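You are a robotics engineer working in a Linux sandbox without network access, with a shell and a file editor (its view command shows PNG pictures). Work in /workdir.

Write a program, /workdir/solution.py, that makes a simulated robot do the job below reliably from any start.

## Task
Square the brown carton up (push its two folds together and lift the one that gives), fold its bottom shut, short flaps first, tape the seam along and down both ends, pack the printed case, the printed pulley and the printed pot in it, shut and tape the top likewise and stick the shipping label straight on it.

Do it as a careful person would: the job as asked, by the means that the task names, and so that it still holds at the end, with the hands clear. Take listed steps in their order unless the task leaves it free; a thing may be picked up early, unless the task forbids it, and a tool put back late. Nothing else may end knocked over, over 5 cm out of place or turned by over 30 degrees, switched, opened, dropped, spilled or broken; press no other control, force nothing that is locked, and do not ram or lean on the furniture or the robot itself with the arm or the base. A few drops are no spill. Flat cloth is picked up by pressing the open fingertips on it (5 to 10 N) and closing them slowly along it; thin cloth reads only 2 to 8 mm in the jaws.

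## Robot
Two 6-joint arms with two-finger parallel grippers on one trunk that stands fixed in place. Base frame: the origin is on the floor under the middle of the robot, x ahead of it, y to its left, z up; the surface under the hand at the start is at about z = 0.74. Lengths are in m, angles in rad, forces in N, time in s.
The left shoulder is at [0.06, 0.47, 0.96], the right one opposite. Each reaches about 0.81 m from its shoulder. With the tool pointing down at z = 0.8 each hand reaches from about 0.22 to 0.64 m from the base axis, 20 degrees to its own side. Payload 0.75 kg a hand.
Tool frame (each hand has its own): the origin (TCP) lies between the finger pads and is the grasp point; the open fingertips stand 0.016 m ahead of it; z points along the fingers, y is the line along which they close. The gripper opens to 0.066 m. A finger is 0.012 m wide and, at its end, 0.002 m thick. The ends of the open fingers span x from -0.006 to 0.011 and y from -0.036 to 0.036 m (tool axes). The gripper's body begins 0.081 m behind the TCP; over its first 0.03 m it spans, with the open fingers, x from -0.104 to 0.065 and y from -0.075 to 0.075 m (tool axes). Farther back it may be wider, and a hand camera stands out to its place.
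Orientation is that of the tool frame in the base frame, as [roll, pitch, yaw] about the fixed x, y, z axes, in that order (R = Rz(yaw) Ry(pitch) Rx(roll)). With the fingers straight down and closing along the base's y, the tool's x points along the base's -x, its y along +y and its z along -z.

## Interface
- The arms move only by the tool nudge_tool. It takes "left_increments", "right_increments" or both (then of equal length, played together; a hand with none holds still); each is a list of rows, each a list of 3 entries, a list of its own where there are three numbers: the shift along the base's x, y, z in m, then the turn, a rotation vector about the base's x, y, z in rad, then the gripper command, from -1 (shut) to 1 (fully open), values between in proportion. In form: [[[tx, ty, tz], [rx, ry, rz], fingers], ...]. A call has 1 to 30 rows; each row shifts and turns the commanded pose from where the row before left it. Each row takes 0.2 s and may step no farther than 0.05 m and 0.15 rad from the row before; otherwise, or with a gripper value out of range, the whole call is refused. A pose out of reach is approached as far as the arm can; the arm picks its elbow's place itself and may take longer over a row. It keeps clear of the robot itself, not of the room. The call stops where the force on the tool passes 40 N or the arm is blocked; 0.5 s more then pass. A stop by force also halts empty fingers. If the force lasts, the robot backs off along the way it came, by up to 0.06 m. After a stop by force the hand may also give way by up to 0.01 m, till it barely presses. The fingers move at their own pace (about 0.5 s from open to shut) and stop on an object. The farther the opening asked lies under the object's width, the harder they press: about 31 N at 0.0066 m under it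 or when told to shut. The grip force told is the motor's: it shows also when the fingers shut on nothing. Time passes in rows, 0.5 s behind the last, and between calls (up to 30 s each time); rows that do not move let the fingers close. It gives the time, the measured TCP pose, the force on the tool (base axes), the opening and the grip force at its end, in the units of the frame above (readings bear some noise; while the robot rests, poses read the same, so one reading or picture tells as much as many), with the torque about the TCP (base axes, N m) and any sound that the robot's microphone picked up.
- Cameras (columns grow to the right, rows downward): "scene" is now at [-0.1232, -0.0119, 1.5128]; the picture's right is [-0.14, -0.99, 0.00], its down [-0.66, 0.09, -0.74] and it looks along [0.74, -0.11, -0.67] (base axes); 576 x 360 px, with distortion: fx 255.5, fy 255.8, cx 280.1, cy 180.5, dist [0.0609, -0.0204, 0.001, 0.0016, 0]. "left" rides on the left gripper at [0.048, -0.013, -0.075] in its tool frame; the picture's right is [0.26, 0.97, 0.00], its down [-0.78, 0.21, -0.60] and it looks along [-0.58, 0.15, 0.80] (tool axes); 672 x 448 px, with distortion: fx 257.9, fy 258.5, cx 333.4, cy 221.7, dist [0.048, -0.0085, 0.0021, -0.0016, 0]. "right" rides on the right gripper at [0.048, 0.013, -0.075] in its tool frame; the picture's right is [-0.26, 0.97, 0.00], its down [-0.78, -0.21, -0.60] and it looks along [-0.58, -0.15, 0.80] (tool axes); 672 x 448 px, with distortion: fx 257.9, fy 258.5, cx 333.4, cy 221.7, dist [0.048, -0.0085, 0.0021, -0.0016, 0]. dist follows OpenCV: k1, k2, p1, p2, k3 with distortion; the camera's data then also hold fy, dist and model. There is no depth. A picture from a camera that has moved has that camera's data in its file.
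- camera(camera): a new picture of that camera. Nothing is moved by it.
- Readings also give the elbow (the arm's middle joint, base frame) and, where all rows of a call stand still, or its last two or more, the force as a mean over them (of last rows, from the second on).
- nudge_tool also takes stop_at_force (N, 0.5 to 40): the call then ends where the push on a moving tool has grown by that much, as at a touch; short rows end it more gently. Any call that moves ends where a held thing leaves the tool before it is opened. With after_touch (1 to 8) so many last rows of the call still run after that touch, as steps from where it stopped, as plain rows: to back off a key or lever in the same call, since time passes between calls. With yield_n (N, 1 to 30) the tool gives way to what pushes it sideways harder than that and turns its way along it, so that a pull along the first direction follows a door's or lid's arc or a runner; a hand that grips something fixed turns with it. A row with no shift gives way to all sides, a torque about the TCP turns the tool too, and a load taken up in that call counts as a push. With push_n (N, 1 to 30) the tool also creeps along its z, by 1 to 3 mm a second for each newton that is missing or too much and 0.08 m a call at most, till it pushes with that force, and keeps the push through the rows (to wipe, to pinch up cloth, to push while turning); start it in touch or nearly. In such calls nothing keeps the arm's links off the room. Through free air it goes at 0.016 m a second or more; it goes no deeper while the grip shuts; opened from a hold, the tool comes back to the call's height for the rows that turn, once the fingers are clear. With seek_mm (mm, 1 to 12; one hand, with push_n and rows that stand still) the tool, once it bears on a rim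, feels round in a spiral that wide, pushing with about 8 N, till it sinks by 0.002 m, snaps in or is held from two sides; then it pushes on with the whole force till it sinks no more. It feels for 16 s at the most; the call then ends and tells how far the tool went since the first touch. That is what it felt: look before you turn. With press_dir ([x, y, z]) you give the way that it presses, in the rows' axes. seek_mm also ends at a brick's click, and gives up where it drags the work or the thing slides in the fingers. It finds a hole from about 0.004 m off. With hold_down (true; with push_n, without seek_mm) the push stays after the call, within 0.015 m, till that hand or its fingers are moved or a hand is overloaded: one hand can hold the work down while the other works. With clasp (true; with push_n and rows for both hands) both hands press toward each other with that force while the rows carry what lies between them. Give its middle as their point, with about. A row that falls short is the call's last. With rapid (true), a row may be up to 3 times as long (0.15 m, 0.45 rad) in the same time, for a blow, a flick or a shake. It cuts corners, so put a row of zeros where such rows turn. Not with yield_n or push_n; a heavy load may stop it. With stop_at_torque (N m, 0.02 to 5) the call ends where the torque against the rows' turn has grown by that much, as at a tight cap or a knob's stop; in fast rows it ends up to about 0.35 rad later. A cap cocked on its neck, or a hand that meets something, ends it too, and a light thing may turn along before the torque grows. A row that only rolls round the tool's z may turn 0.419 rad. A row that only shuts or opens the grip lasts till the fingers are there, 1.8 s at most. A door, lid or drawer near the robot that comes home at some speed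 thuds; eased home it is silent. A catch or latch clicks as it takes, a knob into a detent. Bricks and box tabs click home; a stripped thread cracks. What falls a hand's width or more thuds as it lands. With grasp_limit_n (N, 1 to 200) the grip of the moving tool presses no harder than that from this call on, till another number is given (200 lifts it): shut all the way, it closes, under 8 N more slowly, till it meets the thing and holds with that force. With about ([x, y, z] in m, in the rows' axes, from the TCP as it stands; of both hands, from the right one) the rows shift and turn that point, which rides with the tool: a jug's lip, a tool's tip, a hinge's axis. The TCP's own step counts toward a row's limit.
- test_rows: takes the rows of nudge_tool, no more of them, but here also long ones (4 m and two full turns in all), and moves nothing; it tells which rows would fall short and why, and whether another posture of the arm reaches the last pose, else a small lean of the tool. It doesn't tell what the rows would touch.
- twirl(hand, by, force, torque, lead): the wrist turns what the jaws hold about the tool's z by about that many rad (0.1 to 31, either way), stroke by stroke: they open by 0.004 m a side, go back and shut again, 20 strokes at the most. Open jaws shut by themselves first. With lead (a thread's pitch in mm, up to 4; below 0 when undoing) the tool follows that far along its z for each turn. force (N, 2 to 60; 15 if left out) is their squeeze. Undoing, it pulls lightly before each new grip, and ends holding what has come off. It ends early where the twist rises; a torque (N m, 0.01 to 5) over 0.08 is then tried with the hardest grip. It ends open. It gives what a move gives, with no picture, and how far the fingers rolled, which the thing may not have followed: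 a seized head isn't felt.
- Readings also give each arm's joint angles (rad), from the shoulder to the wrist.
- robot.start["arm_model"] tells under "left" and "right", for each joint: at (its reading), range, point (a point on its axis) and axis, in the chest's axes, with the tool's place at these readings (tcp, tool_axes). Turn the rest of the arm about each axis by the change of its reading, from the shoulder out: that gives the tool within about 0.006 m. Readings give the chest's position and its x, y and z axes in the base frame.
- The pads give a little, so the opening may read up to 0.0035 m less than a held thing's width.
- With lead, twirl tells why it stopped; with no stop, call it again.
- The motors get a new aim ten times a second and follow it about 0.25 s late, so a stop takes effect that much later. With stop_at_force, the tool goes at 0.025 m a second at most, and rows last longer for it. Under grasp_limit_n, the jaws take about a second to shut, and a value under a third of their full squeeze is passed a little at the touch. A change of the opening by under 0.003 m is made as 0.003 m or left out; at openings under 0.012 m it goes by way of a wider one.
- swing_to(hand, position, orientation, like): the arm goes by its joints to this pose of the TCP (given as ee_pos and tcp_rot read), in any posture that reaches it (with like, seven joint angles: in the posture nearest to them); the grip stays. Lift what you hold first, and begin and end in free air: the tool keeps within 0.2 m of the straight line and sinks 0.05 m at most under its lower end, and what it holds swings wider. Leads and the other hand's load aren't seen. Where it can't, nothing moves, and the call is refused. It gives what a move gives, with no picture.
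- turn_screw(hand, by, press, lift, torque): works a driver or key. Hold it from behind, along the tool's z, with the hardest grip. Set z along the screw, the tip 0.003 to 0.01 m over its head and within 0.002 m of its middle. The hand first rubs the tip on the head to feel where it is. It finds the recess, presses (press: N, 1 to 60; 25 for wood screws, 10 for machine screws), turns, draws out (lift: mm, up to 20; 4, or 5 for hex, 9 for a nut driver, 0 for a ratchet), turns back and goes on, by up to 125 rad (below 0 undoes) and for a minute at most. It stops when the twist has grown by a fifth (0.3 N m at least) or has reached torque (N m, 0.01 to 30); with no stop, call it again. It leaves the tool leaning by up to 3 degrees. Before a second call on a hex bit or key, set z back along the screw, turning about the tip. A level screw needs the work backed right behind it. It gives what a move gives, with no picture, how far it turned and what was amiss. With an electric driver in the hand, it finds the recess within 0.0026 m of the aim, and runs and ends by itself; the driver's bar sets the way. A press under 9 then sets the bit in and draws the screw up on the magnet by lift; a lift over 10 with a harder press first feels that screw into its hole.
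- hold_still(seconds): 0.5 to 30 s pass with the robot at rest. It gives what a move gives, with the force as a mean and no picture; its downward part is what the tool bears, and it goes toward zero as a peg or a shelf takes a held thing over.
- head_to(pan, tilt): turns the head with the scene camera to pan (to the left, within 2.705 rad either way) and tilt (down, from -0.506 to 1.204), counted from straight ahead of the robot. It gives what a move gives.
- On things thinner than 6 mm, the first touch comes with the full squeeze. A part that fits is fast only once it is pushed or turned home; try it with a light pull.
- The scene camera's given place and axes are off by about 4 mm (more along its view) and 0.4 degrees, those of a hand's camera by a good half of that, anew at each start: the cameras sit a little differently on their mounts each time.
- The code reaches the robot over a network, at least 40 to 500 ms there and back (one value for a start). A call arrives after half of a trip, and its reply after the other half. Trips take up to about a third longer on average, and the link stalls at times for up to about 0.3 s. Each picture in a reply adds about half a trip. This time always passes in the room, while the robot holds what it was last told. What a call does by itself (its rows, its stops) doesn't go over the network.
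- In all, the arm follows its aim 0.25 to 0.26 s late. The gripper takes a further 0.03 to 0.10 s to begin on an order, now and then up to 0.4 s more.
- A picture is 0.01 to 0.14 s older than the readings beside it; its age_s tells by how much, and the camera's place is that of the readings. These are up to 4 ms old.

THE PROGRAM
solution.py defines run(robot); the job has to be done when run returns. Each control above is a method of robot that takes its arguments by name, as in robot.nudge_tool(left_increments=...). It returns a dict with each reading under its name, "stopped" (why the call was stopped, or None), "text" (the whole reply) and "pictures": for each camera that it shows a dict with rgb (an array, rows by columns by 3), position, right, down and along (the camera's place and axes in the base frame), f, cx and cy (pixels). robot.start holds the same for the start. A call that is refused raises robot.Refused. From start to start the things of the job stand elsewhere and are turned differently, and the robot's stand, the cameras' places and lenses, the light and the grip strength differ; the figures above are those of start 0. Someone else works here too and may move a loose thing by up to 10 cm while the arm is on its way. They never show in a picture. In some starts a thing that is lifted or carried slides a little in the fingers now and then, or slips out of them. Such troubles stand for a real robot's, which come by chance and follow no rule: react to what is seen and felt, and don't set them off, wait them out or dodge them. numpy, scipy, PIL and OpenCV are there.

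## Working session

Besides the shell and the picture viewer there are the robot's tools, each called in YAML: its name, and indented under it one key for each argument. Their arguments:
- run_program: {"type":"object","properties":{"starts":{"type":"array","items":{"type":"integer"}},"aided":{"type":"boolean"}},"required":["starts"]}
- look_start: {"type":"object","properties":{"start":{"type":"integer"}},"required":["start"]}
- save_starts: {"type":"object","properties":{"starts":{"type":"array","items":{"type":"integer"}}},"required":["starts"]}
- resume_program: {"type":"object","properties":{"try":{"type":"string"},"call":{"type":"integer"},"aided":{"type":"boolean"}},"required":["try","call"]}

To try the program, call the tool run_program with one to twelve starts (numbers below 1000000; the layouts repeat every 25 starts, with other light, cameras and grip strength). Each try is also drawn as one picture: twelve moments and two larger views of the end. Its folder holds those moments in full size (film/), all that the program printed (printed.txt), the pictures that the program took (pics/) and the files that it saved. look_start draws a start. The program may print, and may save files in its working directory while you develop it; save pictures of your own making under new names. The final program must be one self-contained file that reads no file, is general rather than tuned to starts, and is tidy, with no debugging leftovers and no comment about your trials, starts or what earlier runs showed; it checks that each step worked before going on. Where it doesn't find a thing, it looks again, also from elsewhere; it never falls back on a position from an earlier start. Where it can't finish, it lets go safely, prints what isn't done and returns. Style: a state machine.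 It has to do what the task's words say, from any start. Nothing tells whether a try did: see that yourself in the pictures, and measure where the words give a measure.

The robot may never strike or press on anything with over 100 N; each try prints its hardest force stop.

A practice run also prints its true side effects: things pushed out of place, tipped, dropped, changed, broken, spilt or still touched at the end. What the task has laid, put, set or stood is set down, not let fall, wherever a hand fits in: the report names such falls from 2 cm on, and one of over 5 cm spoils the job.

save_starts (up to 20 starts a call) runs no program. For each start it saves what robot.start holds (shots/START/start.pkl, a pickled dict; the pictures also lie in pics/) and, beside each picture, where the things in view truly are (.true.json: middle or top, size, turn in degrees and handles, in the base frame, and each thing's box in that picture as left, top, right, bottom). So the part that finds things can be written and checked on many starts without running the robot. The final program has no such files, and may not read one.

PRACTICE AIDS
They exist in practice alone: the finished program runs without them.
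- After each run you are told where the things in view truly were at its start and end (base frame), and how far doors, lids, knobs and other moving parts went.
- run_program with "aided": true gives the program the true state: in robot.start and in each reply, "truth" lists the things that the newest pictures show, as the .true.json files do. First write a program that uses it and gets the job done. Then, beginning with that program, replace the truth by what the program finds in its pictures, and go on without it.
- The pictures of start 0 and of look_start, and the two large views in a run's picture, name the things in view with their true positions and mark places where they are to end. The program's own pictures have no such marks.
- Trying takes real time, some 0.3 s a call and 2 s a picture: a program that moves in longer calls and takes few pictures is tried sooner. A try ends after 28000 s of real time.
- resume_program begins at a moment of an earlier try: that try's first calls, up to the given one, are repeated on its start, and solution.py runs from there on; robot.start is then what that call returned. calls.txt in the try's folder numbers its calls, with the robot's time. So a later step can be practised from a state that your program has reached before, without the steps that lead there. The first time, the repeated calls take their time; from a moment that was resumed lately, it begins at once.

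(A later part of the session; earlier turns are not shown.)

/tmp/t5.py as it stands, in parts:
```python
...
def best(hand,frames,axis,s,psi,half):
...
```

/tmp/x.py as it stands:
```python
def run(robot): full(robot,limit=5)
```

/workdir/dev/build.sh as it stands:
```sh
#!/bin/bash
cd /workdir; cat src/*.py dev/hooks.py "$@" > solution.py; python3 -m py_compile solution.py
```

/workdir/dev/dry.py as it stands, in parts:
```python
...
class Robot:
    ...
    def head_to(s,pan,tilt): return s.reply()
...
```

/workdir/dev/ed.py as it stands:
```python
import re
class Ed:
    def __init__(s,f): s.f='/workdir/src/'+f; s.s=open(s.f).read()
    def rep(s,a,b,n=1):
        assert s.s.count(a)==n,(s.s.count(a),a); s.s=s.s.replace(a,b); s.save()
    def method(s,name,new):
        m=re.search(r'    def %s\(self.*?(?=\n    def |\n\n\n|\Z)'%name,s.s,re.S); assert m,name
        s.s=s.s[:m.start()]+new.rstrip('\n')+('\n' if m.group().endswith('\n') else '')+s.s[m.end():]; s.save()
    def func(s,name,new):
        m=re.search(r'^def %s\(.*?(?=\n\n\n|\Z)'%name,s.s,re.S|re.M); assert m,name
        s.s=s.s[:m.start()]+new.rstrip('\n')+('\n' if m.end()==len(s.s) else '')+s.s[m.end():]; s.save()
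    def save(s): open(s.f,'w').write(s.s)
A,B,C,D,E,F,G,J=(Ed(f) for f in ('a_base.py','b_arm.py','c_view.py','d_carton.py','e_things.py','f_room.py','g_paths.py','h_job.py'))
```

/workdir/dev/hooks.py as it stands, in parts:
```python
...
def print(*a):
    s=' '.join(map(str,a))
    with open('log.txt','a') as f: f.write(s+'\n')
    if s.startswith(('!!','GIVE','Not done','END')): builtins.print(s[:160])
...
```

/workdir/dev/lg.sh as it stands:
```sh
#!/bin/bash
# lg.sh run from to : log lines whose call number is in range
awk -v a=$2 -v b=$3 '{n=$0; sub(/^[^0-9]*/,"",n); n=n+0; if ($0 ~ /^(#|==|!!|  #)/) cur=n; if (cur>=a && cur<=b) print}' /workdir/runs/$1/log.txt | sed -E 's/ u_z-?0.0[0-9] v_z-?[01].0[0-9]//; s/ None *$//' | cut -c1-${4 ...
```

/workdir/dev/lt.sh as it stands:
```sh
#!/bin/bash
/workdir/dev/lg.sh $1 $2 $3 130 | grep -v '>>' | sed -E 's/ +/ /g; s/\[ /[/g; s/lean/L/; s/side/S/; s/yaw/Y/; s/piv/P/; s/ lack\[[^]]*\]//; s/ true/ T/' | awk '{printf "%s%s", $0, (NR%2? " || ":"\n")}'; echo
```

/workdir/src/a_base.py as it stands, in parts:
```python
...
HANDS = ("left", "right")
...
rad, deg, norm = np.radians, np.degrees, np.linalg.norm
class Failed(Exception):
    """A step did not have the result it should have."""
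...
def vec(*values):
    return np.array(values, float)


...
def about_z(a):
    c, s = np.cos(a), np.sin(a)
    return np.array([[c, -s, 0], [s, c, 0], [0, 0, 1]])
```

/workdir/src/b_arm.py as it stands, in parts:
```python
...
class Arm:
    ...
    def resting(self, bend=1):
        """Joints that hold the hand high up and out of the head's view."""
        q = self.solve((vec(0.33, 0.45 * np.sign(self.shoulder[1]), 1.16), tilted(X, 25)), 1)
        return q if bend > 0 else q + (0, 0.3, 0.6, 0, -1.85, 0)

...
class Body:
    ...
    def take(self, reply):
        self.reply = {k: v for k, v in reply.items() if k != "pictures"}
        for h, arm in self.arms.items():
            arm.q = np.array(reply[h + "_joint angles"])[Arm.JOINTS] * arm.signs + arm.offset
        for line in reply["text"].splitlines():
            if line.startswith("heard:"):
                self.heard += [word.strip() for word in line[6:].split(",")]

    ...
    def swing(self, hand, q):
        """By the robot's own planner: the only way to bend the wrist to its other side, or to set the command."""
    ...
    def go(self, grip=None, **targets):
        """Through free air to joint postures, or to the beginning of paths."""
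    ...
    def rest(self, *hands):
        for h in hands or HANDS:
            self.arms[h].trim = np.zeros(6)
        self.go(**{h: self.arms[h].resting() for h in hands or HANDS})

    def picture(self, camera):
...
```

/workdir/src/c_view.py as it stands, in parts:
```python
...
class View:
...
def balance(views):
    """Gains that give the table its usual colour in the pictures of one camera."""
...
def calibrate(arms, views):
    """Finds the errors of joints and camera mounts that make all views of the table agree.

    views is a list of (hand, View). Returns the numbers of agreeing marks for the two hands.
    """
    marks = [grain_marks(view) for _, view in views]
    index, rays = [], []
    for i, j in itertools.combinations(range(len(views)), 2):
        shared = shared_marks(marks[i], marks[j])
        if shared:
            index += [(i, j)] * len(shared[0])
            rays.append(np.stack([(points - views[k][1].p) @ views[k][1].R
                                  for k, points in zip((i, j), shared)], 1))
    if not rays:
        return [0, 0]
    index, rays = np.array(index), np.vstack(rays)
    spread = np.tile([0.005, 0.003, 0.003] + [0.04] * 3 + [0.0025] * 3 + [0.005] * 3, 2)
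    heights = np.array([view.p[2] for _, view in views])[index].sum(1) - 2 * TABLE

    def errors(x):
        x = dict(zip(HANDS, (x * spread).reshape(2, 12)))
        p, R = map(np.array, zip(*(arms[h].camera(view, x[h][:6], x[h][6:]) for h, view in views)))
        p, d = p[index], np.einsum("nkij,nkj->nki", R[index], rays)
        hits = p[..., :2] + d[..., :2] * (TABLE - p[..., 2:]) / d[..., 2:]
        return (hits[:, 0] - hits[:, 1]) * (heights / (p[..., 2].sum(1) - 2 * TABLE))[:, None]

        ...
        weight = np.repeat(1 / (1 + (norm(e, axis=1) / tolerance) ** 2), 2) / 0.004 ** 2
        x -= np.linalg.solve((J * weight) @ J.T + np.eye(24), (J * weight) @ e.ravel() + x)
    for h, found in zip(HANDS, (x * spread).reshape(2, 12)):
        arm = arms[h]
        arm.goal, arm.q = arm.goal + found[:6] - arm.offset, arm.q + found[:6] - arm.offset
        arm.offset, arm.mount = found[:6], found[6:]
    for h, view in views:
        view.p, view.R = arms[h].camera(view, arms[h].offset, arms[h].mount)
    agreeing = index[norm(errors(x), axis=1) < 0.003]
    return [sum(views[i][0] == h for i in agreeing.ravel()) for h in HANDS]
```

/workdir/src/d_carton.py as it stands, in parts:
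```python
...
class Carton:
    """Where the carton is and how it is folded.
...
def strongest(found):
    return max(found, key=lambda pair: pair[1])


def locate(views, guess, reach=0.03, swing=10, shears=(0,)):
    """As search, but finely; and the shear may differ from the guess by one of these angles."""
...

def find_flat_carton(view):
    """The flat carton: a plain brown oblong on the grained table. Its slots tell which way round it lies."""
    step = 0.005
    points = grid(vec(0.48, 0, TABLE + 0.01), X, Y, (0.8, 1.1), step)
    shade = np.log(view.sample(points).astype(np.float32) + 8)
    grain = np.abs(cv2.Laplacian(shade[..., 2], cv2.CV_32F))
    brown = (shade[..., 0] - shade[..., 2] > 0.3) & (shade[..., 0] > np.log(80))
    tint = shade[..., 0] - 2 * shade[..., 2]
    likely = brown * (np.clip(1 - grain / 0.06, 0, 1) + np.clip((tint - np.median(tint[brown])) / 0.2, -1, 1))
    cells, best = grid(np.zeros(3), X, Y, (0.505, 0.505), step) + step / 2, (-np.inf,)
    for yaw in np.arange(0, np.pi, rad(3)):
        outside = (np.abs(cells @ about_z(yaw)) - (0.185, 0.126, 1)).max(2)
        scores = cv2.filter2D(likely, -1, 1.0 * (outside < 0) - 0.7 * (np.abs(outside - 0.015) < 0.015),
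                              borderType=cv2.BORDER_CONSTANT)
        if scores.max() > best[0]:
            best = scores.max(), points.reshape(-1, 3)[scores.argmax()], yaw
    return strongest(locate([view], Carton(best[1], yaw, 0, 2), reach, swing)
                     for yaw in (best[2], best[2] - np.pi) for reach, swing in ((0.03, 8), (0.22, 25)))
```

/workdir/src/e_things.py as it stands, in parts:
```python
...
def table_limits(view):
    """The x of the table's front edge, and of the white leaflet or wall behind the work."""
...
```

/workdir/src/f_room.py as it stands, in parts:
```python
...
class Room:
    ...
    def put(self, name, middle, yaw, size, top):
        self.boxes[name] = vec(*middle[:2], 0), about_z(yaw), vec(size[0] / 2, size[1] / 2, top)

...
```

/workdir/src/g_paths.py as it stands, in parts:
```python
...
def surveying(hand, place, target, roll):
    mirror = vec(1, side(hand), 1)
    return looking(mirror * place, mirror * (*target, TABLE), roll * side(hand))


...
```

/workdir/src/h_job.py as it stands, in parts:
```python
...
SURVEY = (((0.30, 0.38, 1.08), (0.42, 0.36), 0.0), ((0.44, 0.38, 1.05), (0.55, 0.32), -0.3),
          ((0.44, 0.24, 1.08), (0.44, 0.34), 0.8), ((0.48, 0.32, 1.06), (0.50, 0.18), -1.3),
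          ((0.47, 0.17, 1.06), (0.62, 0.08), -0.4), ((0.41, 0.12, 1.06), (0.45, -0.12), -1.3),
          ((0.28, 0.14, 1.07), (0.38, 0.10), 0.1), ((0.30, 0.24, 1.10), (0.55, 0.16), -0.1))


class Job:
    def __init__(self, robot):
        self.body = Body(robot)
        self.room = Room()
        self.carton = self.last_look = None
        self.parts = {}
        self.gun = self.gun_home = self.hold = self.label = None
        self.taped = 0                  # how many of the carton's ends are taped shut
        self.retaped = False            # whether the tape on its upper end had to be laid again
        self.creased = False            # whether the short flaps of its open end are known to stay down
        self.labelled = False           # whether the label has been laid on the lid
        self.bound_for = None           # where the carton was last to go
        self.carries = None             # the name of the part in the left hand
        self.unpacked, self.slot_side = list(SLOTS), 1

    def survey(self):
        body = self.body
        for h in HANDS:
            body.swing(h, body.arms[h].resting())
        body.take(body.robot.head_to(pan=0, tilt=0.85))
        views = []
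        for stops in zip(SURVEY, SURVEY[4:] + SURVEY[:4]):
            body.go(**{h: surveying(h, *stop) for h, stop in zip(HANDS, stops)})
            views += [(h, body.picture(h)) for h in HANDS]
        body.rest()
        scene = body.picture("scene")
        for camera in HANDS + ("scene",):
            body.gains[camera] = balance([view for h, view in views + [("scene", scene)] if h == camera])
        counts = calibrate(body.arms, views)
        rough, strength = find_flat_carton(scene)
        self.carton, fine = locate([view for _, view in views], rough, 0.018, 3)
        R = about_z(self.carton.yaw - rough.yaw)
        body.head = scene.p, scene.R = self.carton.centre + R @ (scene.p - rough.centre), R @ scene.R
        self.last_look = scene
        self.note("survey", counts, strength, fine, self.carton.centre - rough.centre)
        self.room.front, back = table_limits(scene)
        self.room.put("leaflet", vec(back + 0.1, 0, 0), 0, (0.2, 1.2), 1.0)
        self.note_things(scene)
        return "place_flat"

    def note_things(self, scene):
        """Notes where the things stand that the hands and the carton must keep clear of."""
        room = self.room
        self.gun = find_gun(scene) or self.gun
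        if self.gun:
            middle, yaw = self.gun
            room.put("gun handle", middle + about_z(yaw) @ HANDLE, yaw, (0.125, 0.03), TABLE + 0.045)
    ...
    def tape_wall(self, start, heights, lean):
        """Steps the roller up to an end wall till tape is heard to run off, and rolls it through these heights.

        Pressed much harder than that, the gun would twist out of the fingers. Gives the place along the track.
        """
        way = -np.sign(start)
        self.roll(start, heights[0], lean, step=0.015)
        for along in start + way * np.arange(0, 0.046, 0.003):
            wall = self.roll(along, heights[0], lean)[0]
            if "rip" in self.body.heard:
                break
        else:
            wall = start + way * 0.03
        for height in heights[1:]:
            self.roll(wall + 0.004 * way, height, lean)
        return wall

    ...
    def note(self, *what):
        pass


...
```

```bash
cd /workdir; grep -n "== .*tape_first" runs/136_start55/log.txt runs/136_start47/log.txt; dev/lt.sh 136_start55 144 176
```

```text
runs/136_start55/log.txt:67:== #138 t=261 tape_first_half
runs/136_start55/log.txt:169:== #277 t=466 tape_first_half
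runs/136_start55/log.txt:339:== #544 t=896 tape_first_half
runs/136_start47/log.txt:67:== #139 t=259 tape_first_half
runs/136_start47/log.txt:249:== #443 t=754 tape_first_half
runs/136_start47/log.txt:353:== #581 t=950 tape_first_half
#144 [-136 -36] at[-137 0 -36] st0 T[-142 0 -41] L-2 S-1 Y8 P46 M0.32 w21.9 || #145 [-133 -36] at[-134 1 -36] st0 T[-141 3 -41] L-1 S-1 Y5 P46 M0.30 w21.9
#146 [-130 -36] at[-132 1 -35] st0 T[-138 3 -40] L-1 S-1 Y5 P46 M0.29 w21.9 || #147 [-127 -36] at[-128 0 -36] st0 T[-136 -2 -41] L-1 S-1 Y10 P46 M0.29 w21.9
#148 [-124 -36] at[-124 1 -36] st0 T[-131 0 -41] L-1 S-1 Y9 P46 M0.26 w21.9 || #149 [-121 -36] at[-123 0 -36] st0 T[-131 1 -42] L-1 S-1 Y6 P46 M0.24 w21.9
#150 [-118 -36] at[-122 -1 -36] st0 T[-130 -3 -41] L-1 S-1 Y10 P46 M-0.02 w21.9 || #151 [-115 -36] at[-119 -1 -36] st0 T[-131 1 -43] L1 S-1 Y6 P46 M-0.11 w22.2
#152 [-112 -36] at[-115 -1 -36] st0 T[-129 2 -42] L2 S-1 Y4 P46 M-0.11 w21.9 || #153 [-109 -36] at[-112 -1 -36] st0 T[-129 2 -43] L3 S-1 Y6 P46 M-0.23 w22.2
#154 [-106 -36] at[-110 0 -36] st0 T[-129 3 -44] L4 S-1 Y7 P46 M-0.26 w22.2 || #155 [-103 -36] at[-106 0 -35] st0 T[-129 3 -44] L6 S-1 Y6 P46 M-0.40 w22.5
#156 [-114 -43] at[-105 3 -38] st0 T[-131 9 -46] L5 S-2 Y2 P46 M-0.08 w22.5 || #157 [-114 -30] at[-107 1 -27] st0 T[-130 7 -35] L4 S-2 Y3 P46 M-0.09 w22.5
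#158 [-114 -20] at[-110 1 -19] st0 T[-131 6 -27] L3 S-2 Y4 P46 M-0.08 w22.2 || #159 [-114 -10] at[-112 0 -10] st0 T[-129 4 -17] L2 S-2 Y5 P47 M-0.08 w22.2
#160 [-114 0] at[-113 -1 0] st0 T[-131 4 -8] L2 S-2 Y3 P46 M-0.03 w21.9 || #161 [-114 10] at[-113 -1 10] st0 T[-125 5 2] L0 S-2 Y2 P47 M-0.02 w21.9
#162 [-114 20] at[-113 1 20] st0 T[-123 3 13] L-0 S-2 Y5 P46 M-0.01 w21.9 || #163 [-100 20] at[-99 2 17] st0 T[-111 8 10] L2 S-2 Y2 P47 M0.33 w21.6
#164 [-98 12] at[-98 -1 16] st0 T[-109 5 10] L7 S-2 Y1 P46 rip M0.31 w21.6 || #165 sight [0 1 0] -1.62 0.646
#166 [-88 12] at[-96 -6 16] st-1 T[-109 -2 10] L8 S-1 Y4 P46 M-0.44 w21.6 || #167 [-78 12] at[-77 -2 16] st-1 T[-92 0 10] L8 S-0 Y3 P46 rip M-0.01 w21.6
#168 sight [0 -5 0] 0.541 0.634 || #169 [-68 12] at[-67 -1 16] st4 T[-80 1 10] L7 S-0 Y-2 P45 M0.15 w21.6
#170 [-58 12] at[-58 -1 17] st4 T[-72 -2 10] L8 S1 Y-1 P44 rip M0.10 w21.6 || #171 [-48 12] at[-48 -1 16] st4 T[-62 -3 10] L7 S1 Y1 P45 M0.15 w21.6
#172 sight [0 -1 0] 0 0.592 || #173 [-38 12] at[-35 0 17] st1 T[-48 -2 10] L7 S1 Y3 P45 rip M-0.23 w21.6
#174 [-28 12] at[-28 0 16] st1 T[-43 -1 10] L8 S1 Y2 P45 M0.15 w21.6 || #175 [-18 12] at[-18 1 16] st1 T[-30 0 10] L8 S1 Y3 P45 rip M0.13 w21.6
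#176 sight [0 0 0] 0.541 0.612 || 
```

```bash
cd /workdir; cat > /tmp/v.py <<'EOF'
import glob,re
for run in sorted(glob.glob('/workdir/runs/13[0236]_start*')):
    L=open(run+'/log.txt').read().split('\n')
    for i,l in enumerate(L):
        if l.startswith('==') and l.endswith('tape_first_half'):
            seg=[]
            for m in L[i+1:]:
                if m.startswith(('==','!!')) or re.match(r'#\d+ \[ *-10[04] +20\]',m): break
                if ' at[' in m and 'true' in m: seg.append(m)
            app=[m for m in seg if re.match(r'#\d+ \[ *-\d+ +-36\]',m)]
            if not app: continue
            chk=next((m for m in L[i:] if ' tape [' in m),'')
            a=re.sub(r' +',' ',re.sub(r' lack\[[^]]*\] st\S+','',app[-1])).replace('true','T').replace('lean','L').replace('side','S').replace('yaw','Y').replace('piv','P')
            print(run.split('t')[-1],a.replace(' -36]',']'),''.join('r' if 'rip' in m else '.' for m in seg[len(app):]),re.sub(r' +',' ',chk.split('tape ')[-1].split(']')[0])[:9])
EOF
python3 /tmp/v.py | sed -E 's/at\[ ?(-[0-9]+) [^]]*\]/\1/; s/ w2[0-9.]+//' | awk '{printf "%s%s", $0, (NR%2? " || ":"\n")}'
```

```text
25 #159 [-106] -112 T[-129 2 -37] L3 S1 Y-2 P49 rip M-0.61 .rr...r [11 12 12 || 25 #421 [-109] -114 T[-129 1] L4 S1 Y2 P49 rip M-0.68 r..rr.. [12 10 9 
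27 #154 [-109] -116 T[-128 2 -41] L4 S0 Y-2 P51 rip M-0.64 rr.r... [15 15 16 || 27 #413 [-112] -119 T[-127 2 -37] L3 S0 Y-1 P48 rip M-0.44 .r.r... [12 12 12
28 #151 [-103] -107 T[-128 1 -40] L8 S0 Y0 P48 rip M-0.62 rrr.... [13 14 14 || 28 #291 [-103] -105 T[-130 1 -40] L8 S0 Y3 P47 rip M-0.53 .rr..r. [15 15 15
28 #539 [-118] -122 T[-128 -1 -35] L4 S1 Y1 P52 rip M-0.40 ....... [9 6 5 4  || 28 #655 [-106] -107 T[-129 6 -43] L8 S0 Y4 P54 rip M-0.51 .r.r.r. [12 5 4 2
28 #775 [-106] -108 T[-127 2 -37] L8 S1 Y3 P48 rip M-0.48 r..rr. [14 9 7 7 || 29 #144 [-115] -124 T[-128 1 -37] L2 S1 Y-1 P50 rip M-0.50 ..r.r.. [10 10 11
29 #274 [-115] -122 T[-131 -3 -40] L4 S1 Y2 P47 rip M-0.53 .r.r... [ 9 9 10  || 29 #566 [-118] -126 T[-129 0 -35] L2 S1 Y-1 P49 rip M-0.44 r..rr.. [18 10 10
30 #228 [-106] -113 T[-129 0 -44] L5 S-0 Y2 P48 rip M-0.54 .rr.... [11 11 11 || 30 #509 [-112] -116 T[-128 2 -41] L6 S-0 Y1 P47 rip M-0.57 .r..... 
31 #186 [-115] -122 T[-129 0 -38] L4 S0 Y1 P48 rip M-0.51 r.r.r.. [ 9 9 10  || 31 #441 [-118] -125 T[-129 1 -35] L3 S0 Y-1 P49 rip M-0.49 .r.rr.. [10 9 8 8
32 #159 [-112] -117 T[-129 2 -42] L5 S-0 Y-1 P52 rip M-0.69 .r.r... [15 14 13 || 32 #275 [-118] -127 T[-128 -3 -41] L4 S1 Y-2 P50 rip M-0.69 r..r... [13 12 12
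32 #390 [-115] -121 T[-128 0 -41] L4 S1 Y2 P52 rip M-0.59 .r.r... [10 10 10 || 33 #149 [-109] -114 T[-130 -3 -40] L6 S1 Y2 P49 rip M-0.61 .r..... [12 12 14
33 #453 [-121] -129 T[-129 -3 -35] L4 S1 Y2 P50 rip M-0.51 .rr.r.. [10 7 6 7 || 34 #160 [-109] -117 T[-128 1 -41] L3 S0 Y-1 P49 rip M-0.62 rr.r.r. [14 14 14
34 #440 [-118] -125 T[-129 -3 -38] L3 S1 Y-1 P48 rip M-0.50 .r.rr.. [12 10 9  || 35 #164 [-106] -108 T[-129 6 -38] L7 S-1 Y5 P47 rip M-0.52 .r.rr. [12 12 13
35 #451 [-115] -120 T[-130 -1 -34] L6 S1 Y1 P49 rip M-0.50 r...... [17 11 10 || 36 #157 [-106] -113 T[-128 0 -40] L3 S0 Y-1 P48 rip M-0.67 .r.rr.. [11 11 11
36 #431 [-115] -122 T[-128 0 -39] L2 S-0 Y0 P49 rip M-0.49 .r.r... [ 9 8 7 8 || 40 #162 [-106] -112 T[-128 -2 -42] L3 S-0 Y0 P50 rip M-0.54 .r.r... [15 14 15
37 #179 [-109] -117 T[-128 -2 -42] L3 S1 Y2 P48 rip M-0.59 .r.r... [14 14 14 || 37 #459 [-115] -124 T[-127 1 -38] L2 S-0 Y0 P49 rip M-0.54 ...rr.. [11 12 11
38 #154 [-109] -114 T[-130 -4 -42] L5 S1 Y2 P52 rip M-0.64 .r.r... [13 13 14 || 38 #418 [-112] -119 T[-128 -1 -37] L4 S-0 Y1 P48 rip M-0.55 rr.rr.. [13 12 11
39 #147 [-112] -120 T[-128 -1 -46] L3 S-0 Y3 P49 rip M-0.60 ..rr... [15 15 14 || 39 #413 [-115] -124 T[-128 -1 -44] L2 S-0 Y1 P49 rip M-0.56 ..rr... [14 14 12
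41 #156 [-112] -121 T[-130 -1 -42] L3 S1 Y1 P49 rip M-0.77 .r.r.r. [11 11 11 || 41 #420 [-109] -116 T[-127 -3 -39] L2 S1 Y3 P49 rip M-0.67 rr.rr.. [14 11 9 
42 #168 [-103] -106 T[-130 -1 -41] L6 S1 Y1 P57 M-0.46 ....... [12 13 13 || 42 #279 [-103] -105 T[-128 2 -43] L7 S0 Y1 P49 rip M-0.54 .r.r... [15 14 10
42 #564 [-106] -109 T[-128 -1 -41] L5 S1 Y1 P50 rip M-0.45 .r..... [12 10 9  || 43 #155 [-109] -116 T[-130 -2 -41] L4 S0 Y1 P47 rip M-0.53 .r.r... [11 11 11
57 #176 [-112] -119 T[-127 -1 -39] L3 S1 Y-0 P49 rip M-0.57 .rr.... [13 12 12 || 57 #438 [-118] -127 T[-130 -2 -37] L4 S1 Y1 P51 rip M-0.55 r.r.r.. [18 14 10
44 #155 [-112] -114 T[-128 -1 -45] L7 S1 Y1 P49 rip M-0.45 .r.r.r. [11 12 12 || 44 #414 [-109] -111 T[-128 -2 -43] L8 S1 Y3 P48 rip M-0.47 .r.r.r. [13 11 10
45 #151 [-109] -115 T[-129 2 -41] L3 S1 Y-2 P56 rip M-0.54 rrr.r.. [10 10 10 || 45 #406 [-112] -119 T[-129 -2 -35] L3 S1 Y2 P48 rip M-0.43 rrr.r.. [ 9 10 11
46 #159 [-106] -108 T[-129 0 -40] L7 S1 Y-1 P49 rip M-0.50 .r.r.r [16 16 15 || 46 #440 [-103] -105 T[-130 -3 -38] L8 S1 Y2 P48 rip M-0.51 .r.rr.. [11 13 11
47 #154 [-109] -116 T[-130 -1 -40] L3 S1 Y4 P48 rip M-0.61 .r.r... [15 14 15 || 47 #460 [-103] -107 T[-129 3 -41] L6 S-0 Y9 P45 M-0.45 ....... [-7 -7 -7
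47 #595 [-112] -120 T[-128 0 -38] L3 S2 Y3 P48 rip M-0.57 ...r.r. [15 12 12 || 48 #164 [-106] -112 T[-129 3 -41] L3 S0 Y-1 P52 rip M-0.55 .rr.... [12 12 12
48 #424 [-112] -120 T[-129 -1 -38] L3 S1 Y0 P51 rip M-0.58 r.r.r.. [12 10 9  || 55 #155 [-103] -106 T[-129 3 -44] L6 S-1 Y6 P46 M-0.40 ....... [-6 -6 -6
55 #294 [-103] -105 T[-130 1 -43] L7 S0 Y2 P48 rip M-0.50 .r.r.r. [9 9 9 7 || 55 #559 [-109] -112 T[-130 -2 -40] L7 S1 Y2 P49 rip M-0.56 .r..r.. [14 13 10
68 #168 [-103] -112 T[-128 3 -41] L3 S-0 Y-3 P50 rip M-0.58 .r.r.r. [13 12 16 || 68 #416 [-109] -117 T[-127 1 -39] L3 S0 Y0 P49 rip M-0.57 .r.r.r. [10 9 9 8
```

```bash
cd /workdir; cat > /tmp/v.py <<'EOF'
import glob,re
for run in sorted(glob.glob('/workdir/runs/13[236]_start*')):
    L=open(run+'/log.txt').read().split('\n')
    for i,l in enumerate(L):
        if l.startswith('==') and l.endswith('tape_second_half'):
            seg=[]
            for m in L[i+1:]:
                if m.startswith(('==','!!')): break
                if ' at[' in m and 'true' in m: seg.append(m)
            app=[m for m in seg if re.match(r'#\d+ \[ *\d+ +-14\]',m)]
            if not app: continue
            k=seg.index(app[-1])
            chk=next((m for m in L[i:] if ' tape [' in m),'')
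            a=re.sub(r' +',' ',re.sub(r' lack\[[^]]*\] st\S+','',app[-1])).replace('true','T').replace('lean','L').replace('side','S').replace('yaw','Y').replace('piv','P')
            print(run.split('t')[-1],re.sub(r'#\d+ ','',a.replace(' -14]',']')),''.join('r' if 'rip' in m else '.' for m in seg[k+1:]),re.sub(r' +',' ',chk.split('[')[2].split(']')[0])[-5:] if chk else '')
EOF
python3 /tmp/v.py | sed -E 's/at\[ ?([0-9]+) [^]]*\]/\1/; s/ w2[0-9.]+//; s/ S\S+ Y\S+//' | awk '{printf "%s%s", $0, (NR%3? " || ":"\n")}'
```

```text
33 [113] 117 T[123 4 -18] L55 P51 rip M0.78 ..r.. 12 11 || 33 [110] 115 T[124 9 -13] L57 P51 rip M0.78 .rr.. 15 15 || 34 [125] 129 T[124 -1 -11] L56 P47 rip M0.76 r...r 13 12
34 [116] 121 T[124 7 -12] L55 P47 rip M0.81 .r.r. 9 8 9 || 35 [104] 110 T[122 1 -22] L52 P44 rip M0.96 .r... 11 11 || 35 [110] 112 T[126 9 -21] L53 P50 rip M0.82 ..rr. 15 15
36 [128] 133 T[123 0 -11] L57 P48 rip M0.62 .r.r. 9 9 9 || 36 [122] 128 T[123 7 -9] L57 P49 rip M0.82 .r.r.  10 9 || 40 [122] 125 T[123 0 -21] L53 P49 rip M0.74 .r... 13 13
37 [128] 133 T[124 -2 -8] L57 P48 rip M0.79 .r.r. 11 10 || 37 [122] 128 T[125 4 -8] L57 P48 rip M0.80 .r.r. 9 8 8 || 38 [125] 131 T[125 1 -6] L57 P52 rip M0.65 .r..r 13 11
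38 [125] 131 T[124 7 -4] L58 P48 rip M0.63 ..rr. 0 9 9 || 39 [128] 133 T[123 1 -8] L59 P48 rip M0.75 .r.r. 16 16 || 39 [125] 130 T[124 3 -6] L59 P48 rip M0.79 .r.r. 14 14
41 [125] 130 T[125 -1 -11] L56 P48 rip M0.93 r..r. 15 14 || 41 [128] 132 T[124 5 -11] L56 P49 rip M0.94 .r.r. 10 10 || 42 [113] 115 T[124 -1 -28] L51 P46 rip M0.82 .r... 14 14
42 [122] 125 T[125 8 -19] L53 P52 rip M0.82 ..rr. 15 16 || 43 [122] 125 T[123 -9] L55 P43 rip M0.92 r....  10 2 || 57 [122] 126 T[124 1 -12] L57 P50 rip M0.85 ...r. 12 12
57 [116] 121 T[124 8 -11] L56 P52 rip M0.97 .rr..  8 10 || 44 [104] 106 T[123 -1 -26] L52 P50 rip M0.83 .r... 13 13 || 44 [104] 106 T[124 5 -26] L51 P46 rip M0.84 .rrr. 12 10
45 [125] 129 T[125 2 -13] L56 P55 rip M0.73 r.r.. 14 15 || 45 [122] 126 T[124 5] L56 P47 rip M0.87 r.r.. 13 12 || 46 [113] 116 T[123 3 -24] L52 P48 rip M1.00 .r... 15 14
46 [113] 116 T[124 5 -25] L52 P47 rip M0.96 .rr.. 15 15 || 47 [128] 133 T[125 -5] L55 P45 rip M0.87 r..r. 15 14 || 47 [119] 127 T[124 7 -19] L53 P42 rip M1.09 ..rr. 0 9 8
47 [125] 131 T[124 3 -12] L56 P47 rip M0.84 .r.r. 9 9 8 || 48 [128] 133 T[124 5 -11] L58 P53 rip M0.74 r..r. 13 13 || 48 [125] 132 T[125 7 -8] L58 P52 rip M0.83 .r.r. 11 10
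55 [113] 118 T[123 1 -23] L52 P43 rip M0.90 ..r.. 14 15 || 55 [110] 113 T[123 3 -25] L51 P45 rip M0.88 .r... 16 14 || 55 [113] 116 T[124 10 -20] L53 P50 rip M0.90 ..r.r 9 8 7
68 [134] 140 T[125 6 -10] L58 P49 rip M0.74 .r.r. 13 12 || 68 [128] 135 T[124 7 -8] L58 P49 rip M0.87 .r.r. 12 11 || 
```

```bash
cd /workdir; cat > /tmp/e.py <<'EOF'
exec(open('/workdir/dev/ed.py').read())
D.rep('''    return strongest(locate([view], Carton(best[1], yaw, 0, 2), reach, swing)
                     for yaw in (best[2], best[2] - np.pi) for reach, swing in ((0.03, 8), (0.22, 25)))''',
'''    return [locate([view], Carton(best[1], yaw, 0, 2), reach, swing)
            for yaw in (best[2] - np.pi, best[2]) for reach, swing in ((0.03, 8), (0.22, 25))]''')
D.rep('''def find_flat_carton(view):
    """The flat carton: a plain brown oblong on the grained table. Its slots tell which way round it lies."""''',
'''def flat_cartons(view):
    """Where the flat carton may lie, either way round: at or near a plain brown oblong on the grained table."""''')
J.method('survey','''    def survey(self):
        """Looks over the table with all cameras, and makes them agree on its grain and on the flat carton."""
        body = self.body
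        for h in HANDS:
            body.swing(h, body.arms[h].resting())
        pan, tilt = GLANCES[self.surveys % len(GLANCES)]
        self.surveys += 1
        body.take(body.robot.head_to(pan=pan, tilt=tilt))
        views = []
        for stops in zip(SURVEY, SURVEY[4:] + SURVEY[:4]):
            body.go(**{h: surveying(h, *stop) for h, stop in zip(HANDS, stops)})
            views += [(h, body.picture(h)) for h in HANDS]
        body.rest()
        scene = body.picture("scene")
        for camera in HANDS + ("scene",):
            body.gains[camera] = balance([view for h, view in views + [("scene", scene)] if h == camera])
        calibrate(body.arms, views)
        found = [(rough, strength, *locate([view for _, view in views], rough, 0.021, 3))
                 for rough, strength in flat_cartons(scene)]
        rough, _, carton, strength = max(found, key=lambda f: f[1] + f[3])
        self.note("survey", *[x for f in found for x in f[1::2]], carton.centre - rough.centre)
        if strength < 0.24:
            raise Failed("the flat carton is not to be seen")
        R = about_z(carton.yaw - rough.yaw)
        body.head = scene.p, scene.R = carton.centre + R @ (scene.p - rough.centre), R @ scene.R
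        self.room.front, back = table_limits(scene)
        self.room.put("leaflet", vec(back + 0.1, 0, 0), 0, (0.2, 1.2), 1.0)
        self.carton, self.last_look = carton, scene
        self.note_things(scene)
        return "place_flat"
''')
J.rep('''(0.55, 0.16), -0.1))
''','''(0.55, 0.16), -0.1))
GLANCES = ((0, 0.85), (0.1, 0.8), (-0.1, 0.9))      # the head's pan and tilt, for the first survey and for further ones
''')
J.rep('''        self.carton = self.last_look = None
''','''        self.carton = self.last_look = None
        self.surveys = 0
''')
J.rep("np.arange(0, 0.046, 0.003)","np.arange(0, 0.058, 0.003)")
J.rep("wall = start + way * 0.03\n","wall = start + way * 0.035\n")
C.rep('''    views is a list of (hand, View). Returns the numbers of agreeing marks for the two hands.''','''    views is a list of (hand, View).''')
C.rep('''    if not rays:
        return [0, 0]''','''    if not rays:
        return''')
C.rep('''    agreeing = index[norm(errors(x), axis=1) < 0.003]
    return [sum(views[i][0] == h for i in agreeing.ravel()) for h in HANDS]
''','')
EOF
python3 /tmp/e.py; dev/lg.sh 136_start47 372 445 150 | grep -v "at\[" | head -30; grep -h "gun width" runs/13[0236]*/log.txt | awk '{printf "%s/%s ", $4,$5}'
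```

```text
#374 near l:lag[-5 -1  1] F[-2  8 18] r:lag[-1  0 -2] F[ -8 -12   2]  T:[429 -73 792] y147 s87 B90/90/90/90 T91/92/43/90
#375 near l:lag[-4 -1  1] F[-1 -4 19] r:lag[ 0  1 -2] F[ 5  4 12]  T:[429 -73 792] y147 s87 B90/90/90/90 T91/92/90/90
#378 both l:lag[-5  5 -1] F[-5  2 32] r:lag[ 0  1 -2] F[ 3  3 13]  T:[429 -73 792] y147 s87 B90/90/90/90 T91/92/90/90
#380 held l:lag[-4  4  0] F[-3  2 27] r:lag[1 2 1] F[-6  0 -8]  T:[429 -75 792] y147 s88 B90/90/90/90 T91/92/89/90
#381 seam C[430 -74]y-33s88 0.321  T:[429 -75 792] y147 s88 B90/90/90/90 T91/92/89/90
== #381 t=648 take_gun
#384 gun [ 1 -1  0] -9.86 [0.467, -0.432, 0.769] -10
#387 gun [-3  1  0] -9.85 [0.467, -0.432, 0.769] -10
#389 gun width 0.0218 12.2
  #390>> stopped in row 4 (right hand): the held thing left the tool; the commanded pose is now the measured one
!! FAILED 390 take_gun an arm was stopped: stopped in row 4 (right hand): the held thing left the tool; the commanded pose is now the measured one
== #390 t=666 recover
== #399 t=683 take_stock
#400 feeder [ 623 -267  815] 1.66
#401 see C[430 -77]y-33s87 0.614 
== #401 t=683 fold_long
#407 check 0.981  T:[431 -78 792] y148 s88 B90/?/90/? T91/92/52/53
#409 far l:lag[0 2 2] F[-6 10  1] r:lag[-1  0 -1] F[-4 -5  0]  T:[431 -78 792] y148 s88 B90/?/90/? T91/92/52/54
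#410 far l:lag[-5  0  1] F[-4  1 18] r:lag[-1  1 -1] F[-4 -5  1]  T:[431 -71 792] y146 s88 B90/?/90/? T91/92/52/90
#413 near l:lag[-6  0  1] F[ 2 -1 19] r:lag[-1 -2 -1] F[-6 -7  2]  T:[431 -71 792] y146 s88 B90/?/90/? T91/92/52/90
#414 near l:lag[-5  0  0] F[-3 -2 13] r:lag[-2 -1 -2] F[ 4  4 14]  T:[431 -72 792] y146 s88 B90/?/90/? T91/92/90/90
#417 both l:lag[-4  6  0] F[-3  4 27] r:lag[-1 -2 -2] F[ 3  2 13]  T:[431 -72 792] y146 s88 B90/?/90/? T91/92/90/90
#419 held l:lag[-4  5  0] F[-1  3 23] r:lag[-1  1 -1] F[-5  0 -8]  T:[431 -73 792] y145 s88 B90/?/90/? T91/92/90/90
#420 seam C[433 -73]y-35s87 0.358  T:[431 -73 792] y145 s88 B90/?/90/? T91/92/90/90
== #420 t=718 take_gun
#423 gun [ 1 -2  0] -9.11 [0.463, -0.44, 0.769] -9
#426 gun [-3  2  0] -8.98 [0.463, -0.44, 0.769] -9
#428 gun width 0.0218 12.9
== #438 t=751 aim_gun
#441 sight [  0 -43   9] 7.57 0.584
0.0223/11.7 0.0218/12.2 0.0229/12.4 0.0218/13.2 0.0218/13.5 0.0218/13.5 0.0218/13.2 0.0218/13.5 0.0218/13.7 0.0235/13.6 0.0219/12.4 0.0219/12 0.0235/12.1 0.0221/11.6 0.022/13.8 0.022/13.7 0.0218/12.8 0.0218/12.8 0.0218/12.1 0.0219/12.2 0.0219/12.4 0.0245/12.4 0.022/12.5 0.0235/13 0.0219/13.1 0.0219/13.7 0.0219/13.5 0.0222/14.5 0.0218/13.2 0.0218/12.8 0.0234/12.7 0.0221/12.4 0.0234/13.5 0.022/12.8 0.0218/11.7 0.0218/12.6 0.0252/12.2 0.0222/12.4 0.0218/12.7 0.0222/12.7 0.0219/13.4 0.0219/13.6 0.0218/13.7 0.0218/13.6 0.0246/13.2 0.0219/12.3 0.0218/13.1 0.0221/12.7 0.0218/12 0.0218/12.2 0.0218/12.9 0.0218/12.2 0.0255/13.1 0.0218/13 0.0234/13.6 0.0219/15 0.0219/14.6 0.0218/12.2 0.0218/12.4 
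```

```bash
cd /workdir; dev/build.sh /tmp/x.py
```

```text
(no output)
```

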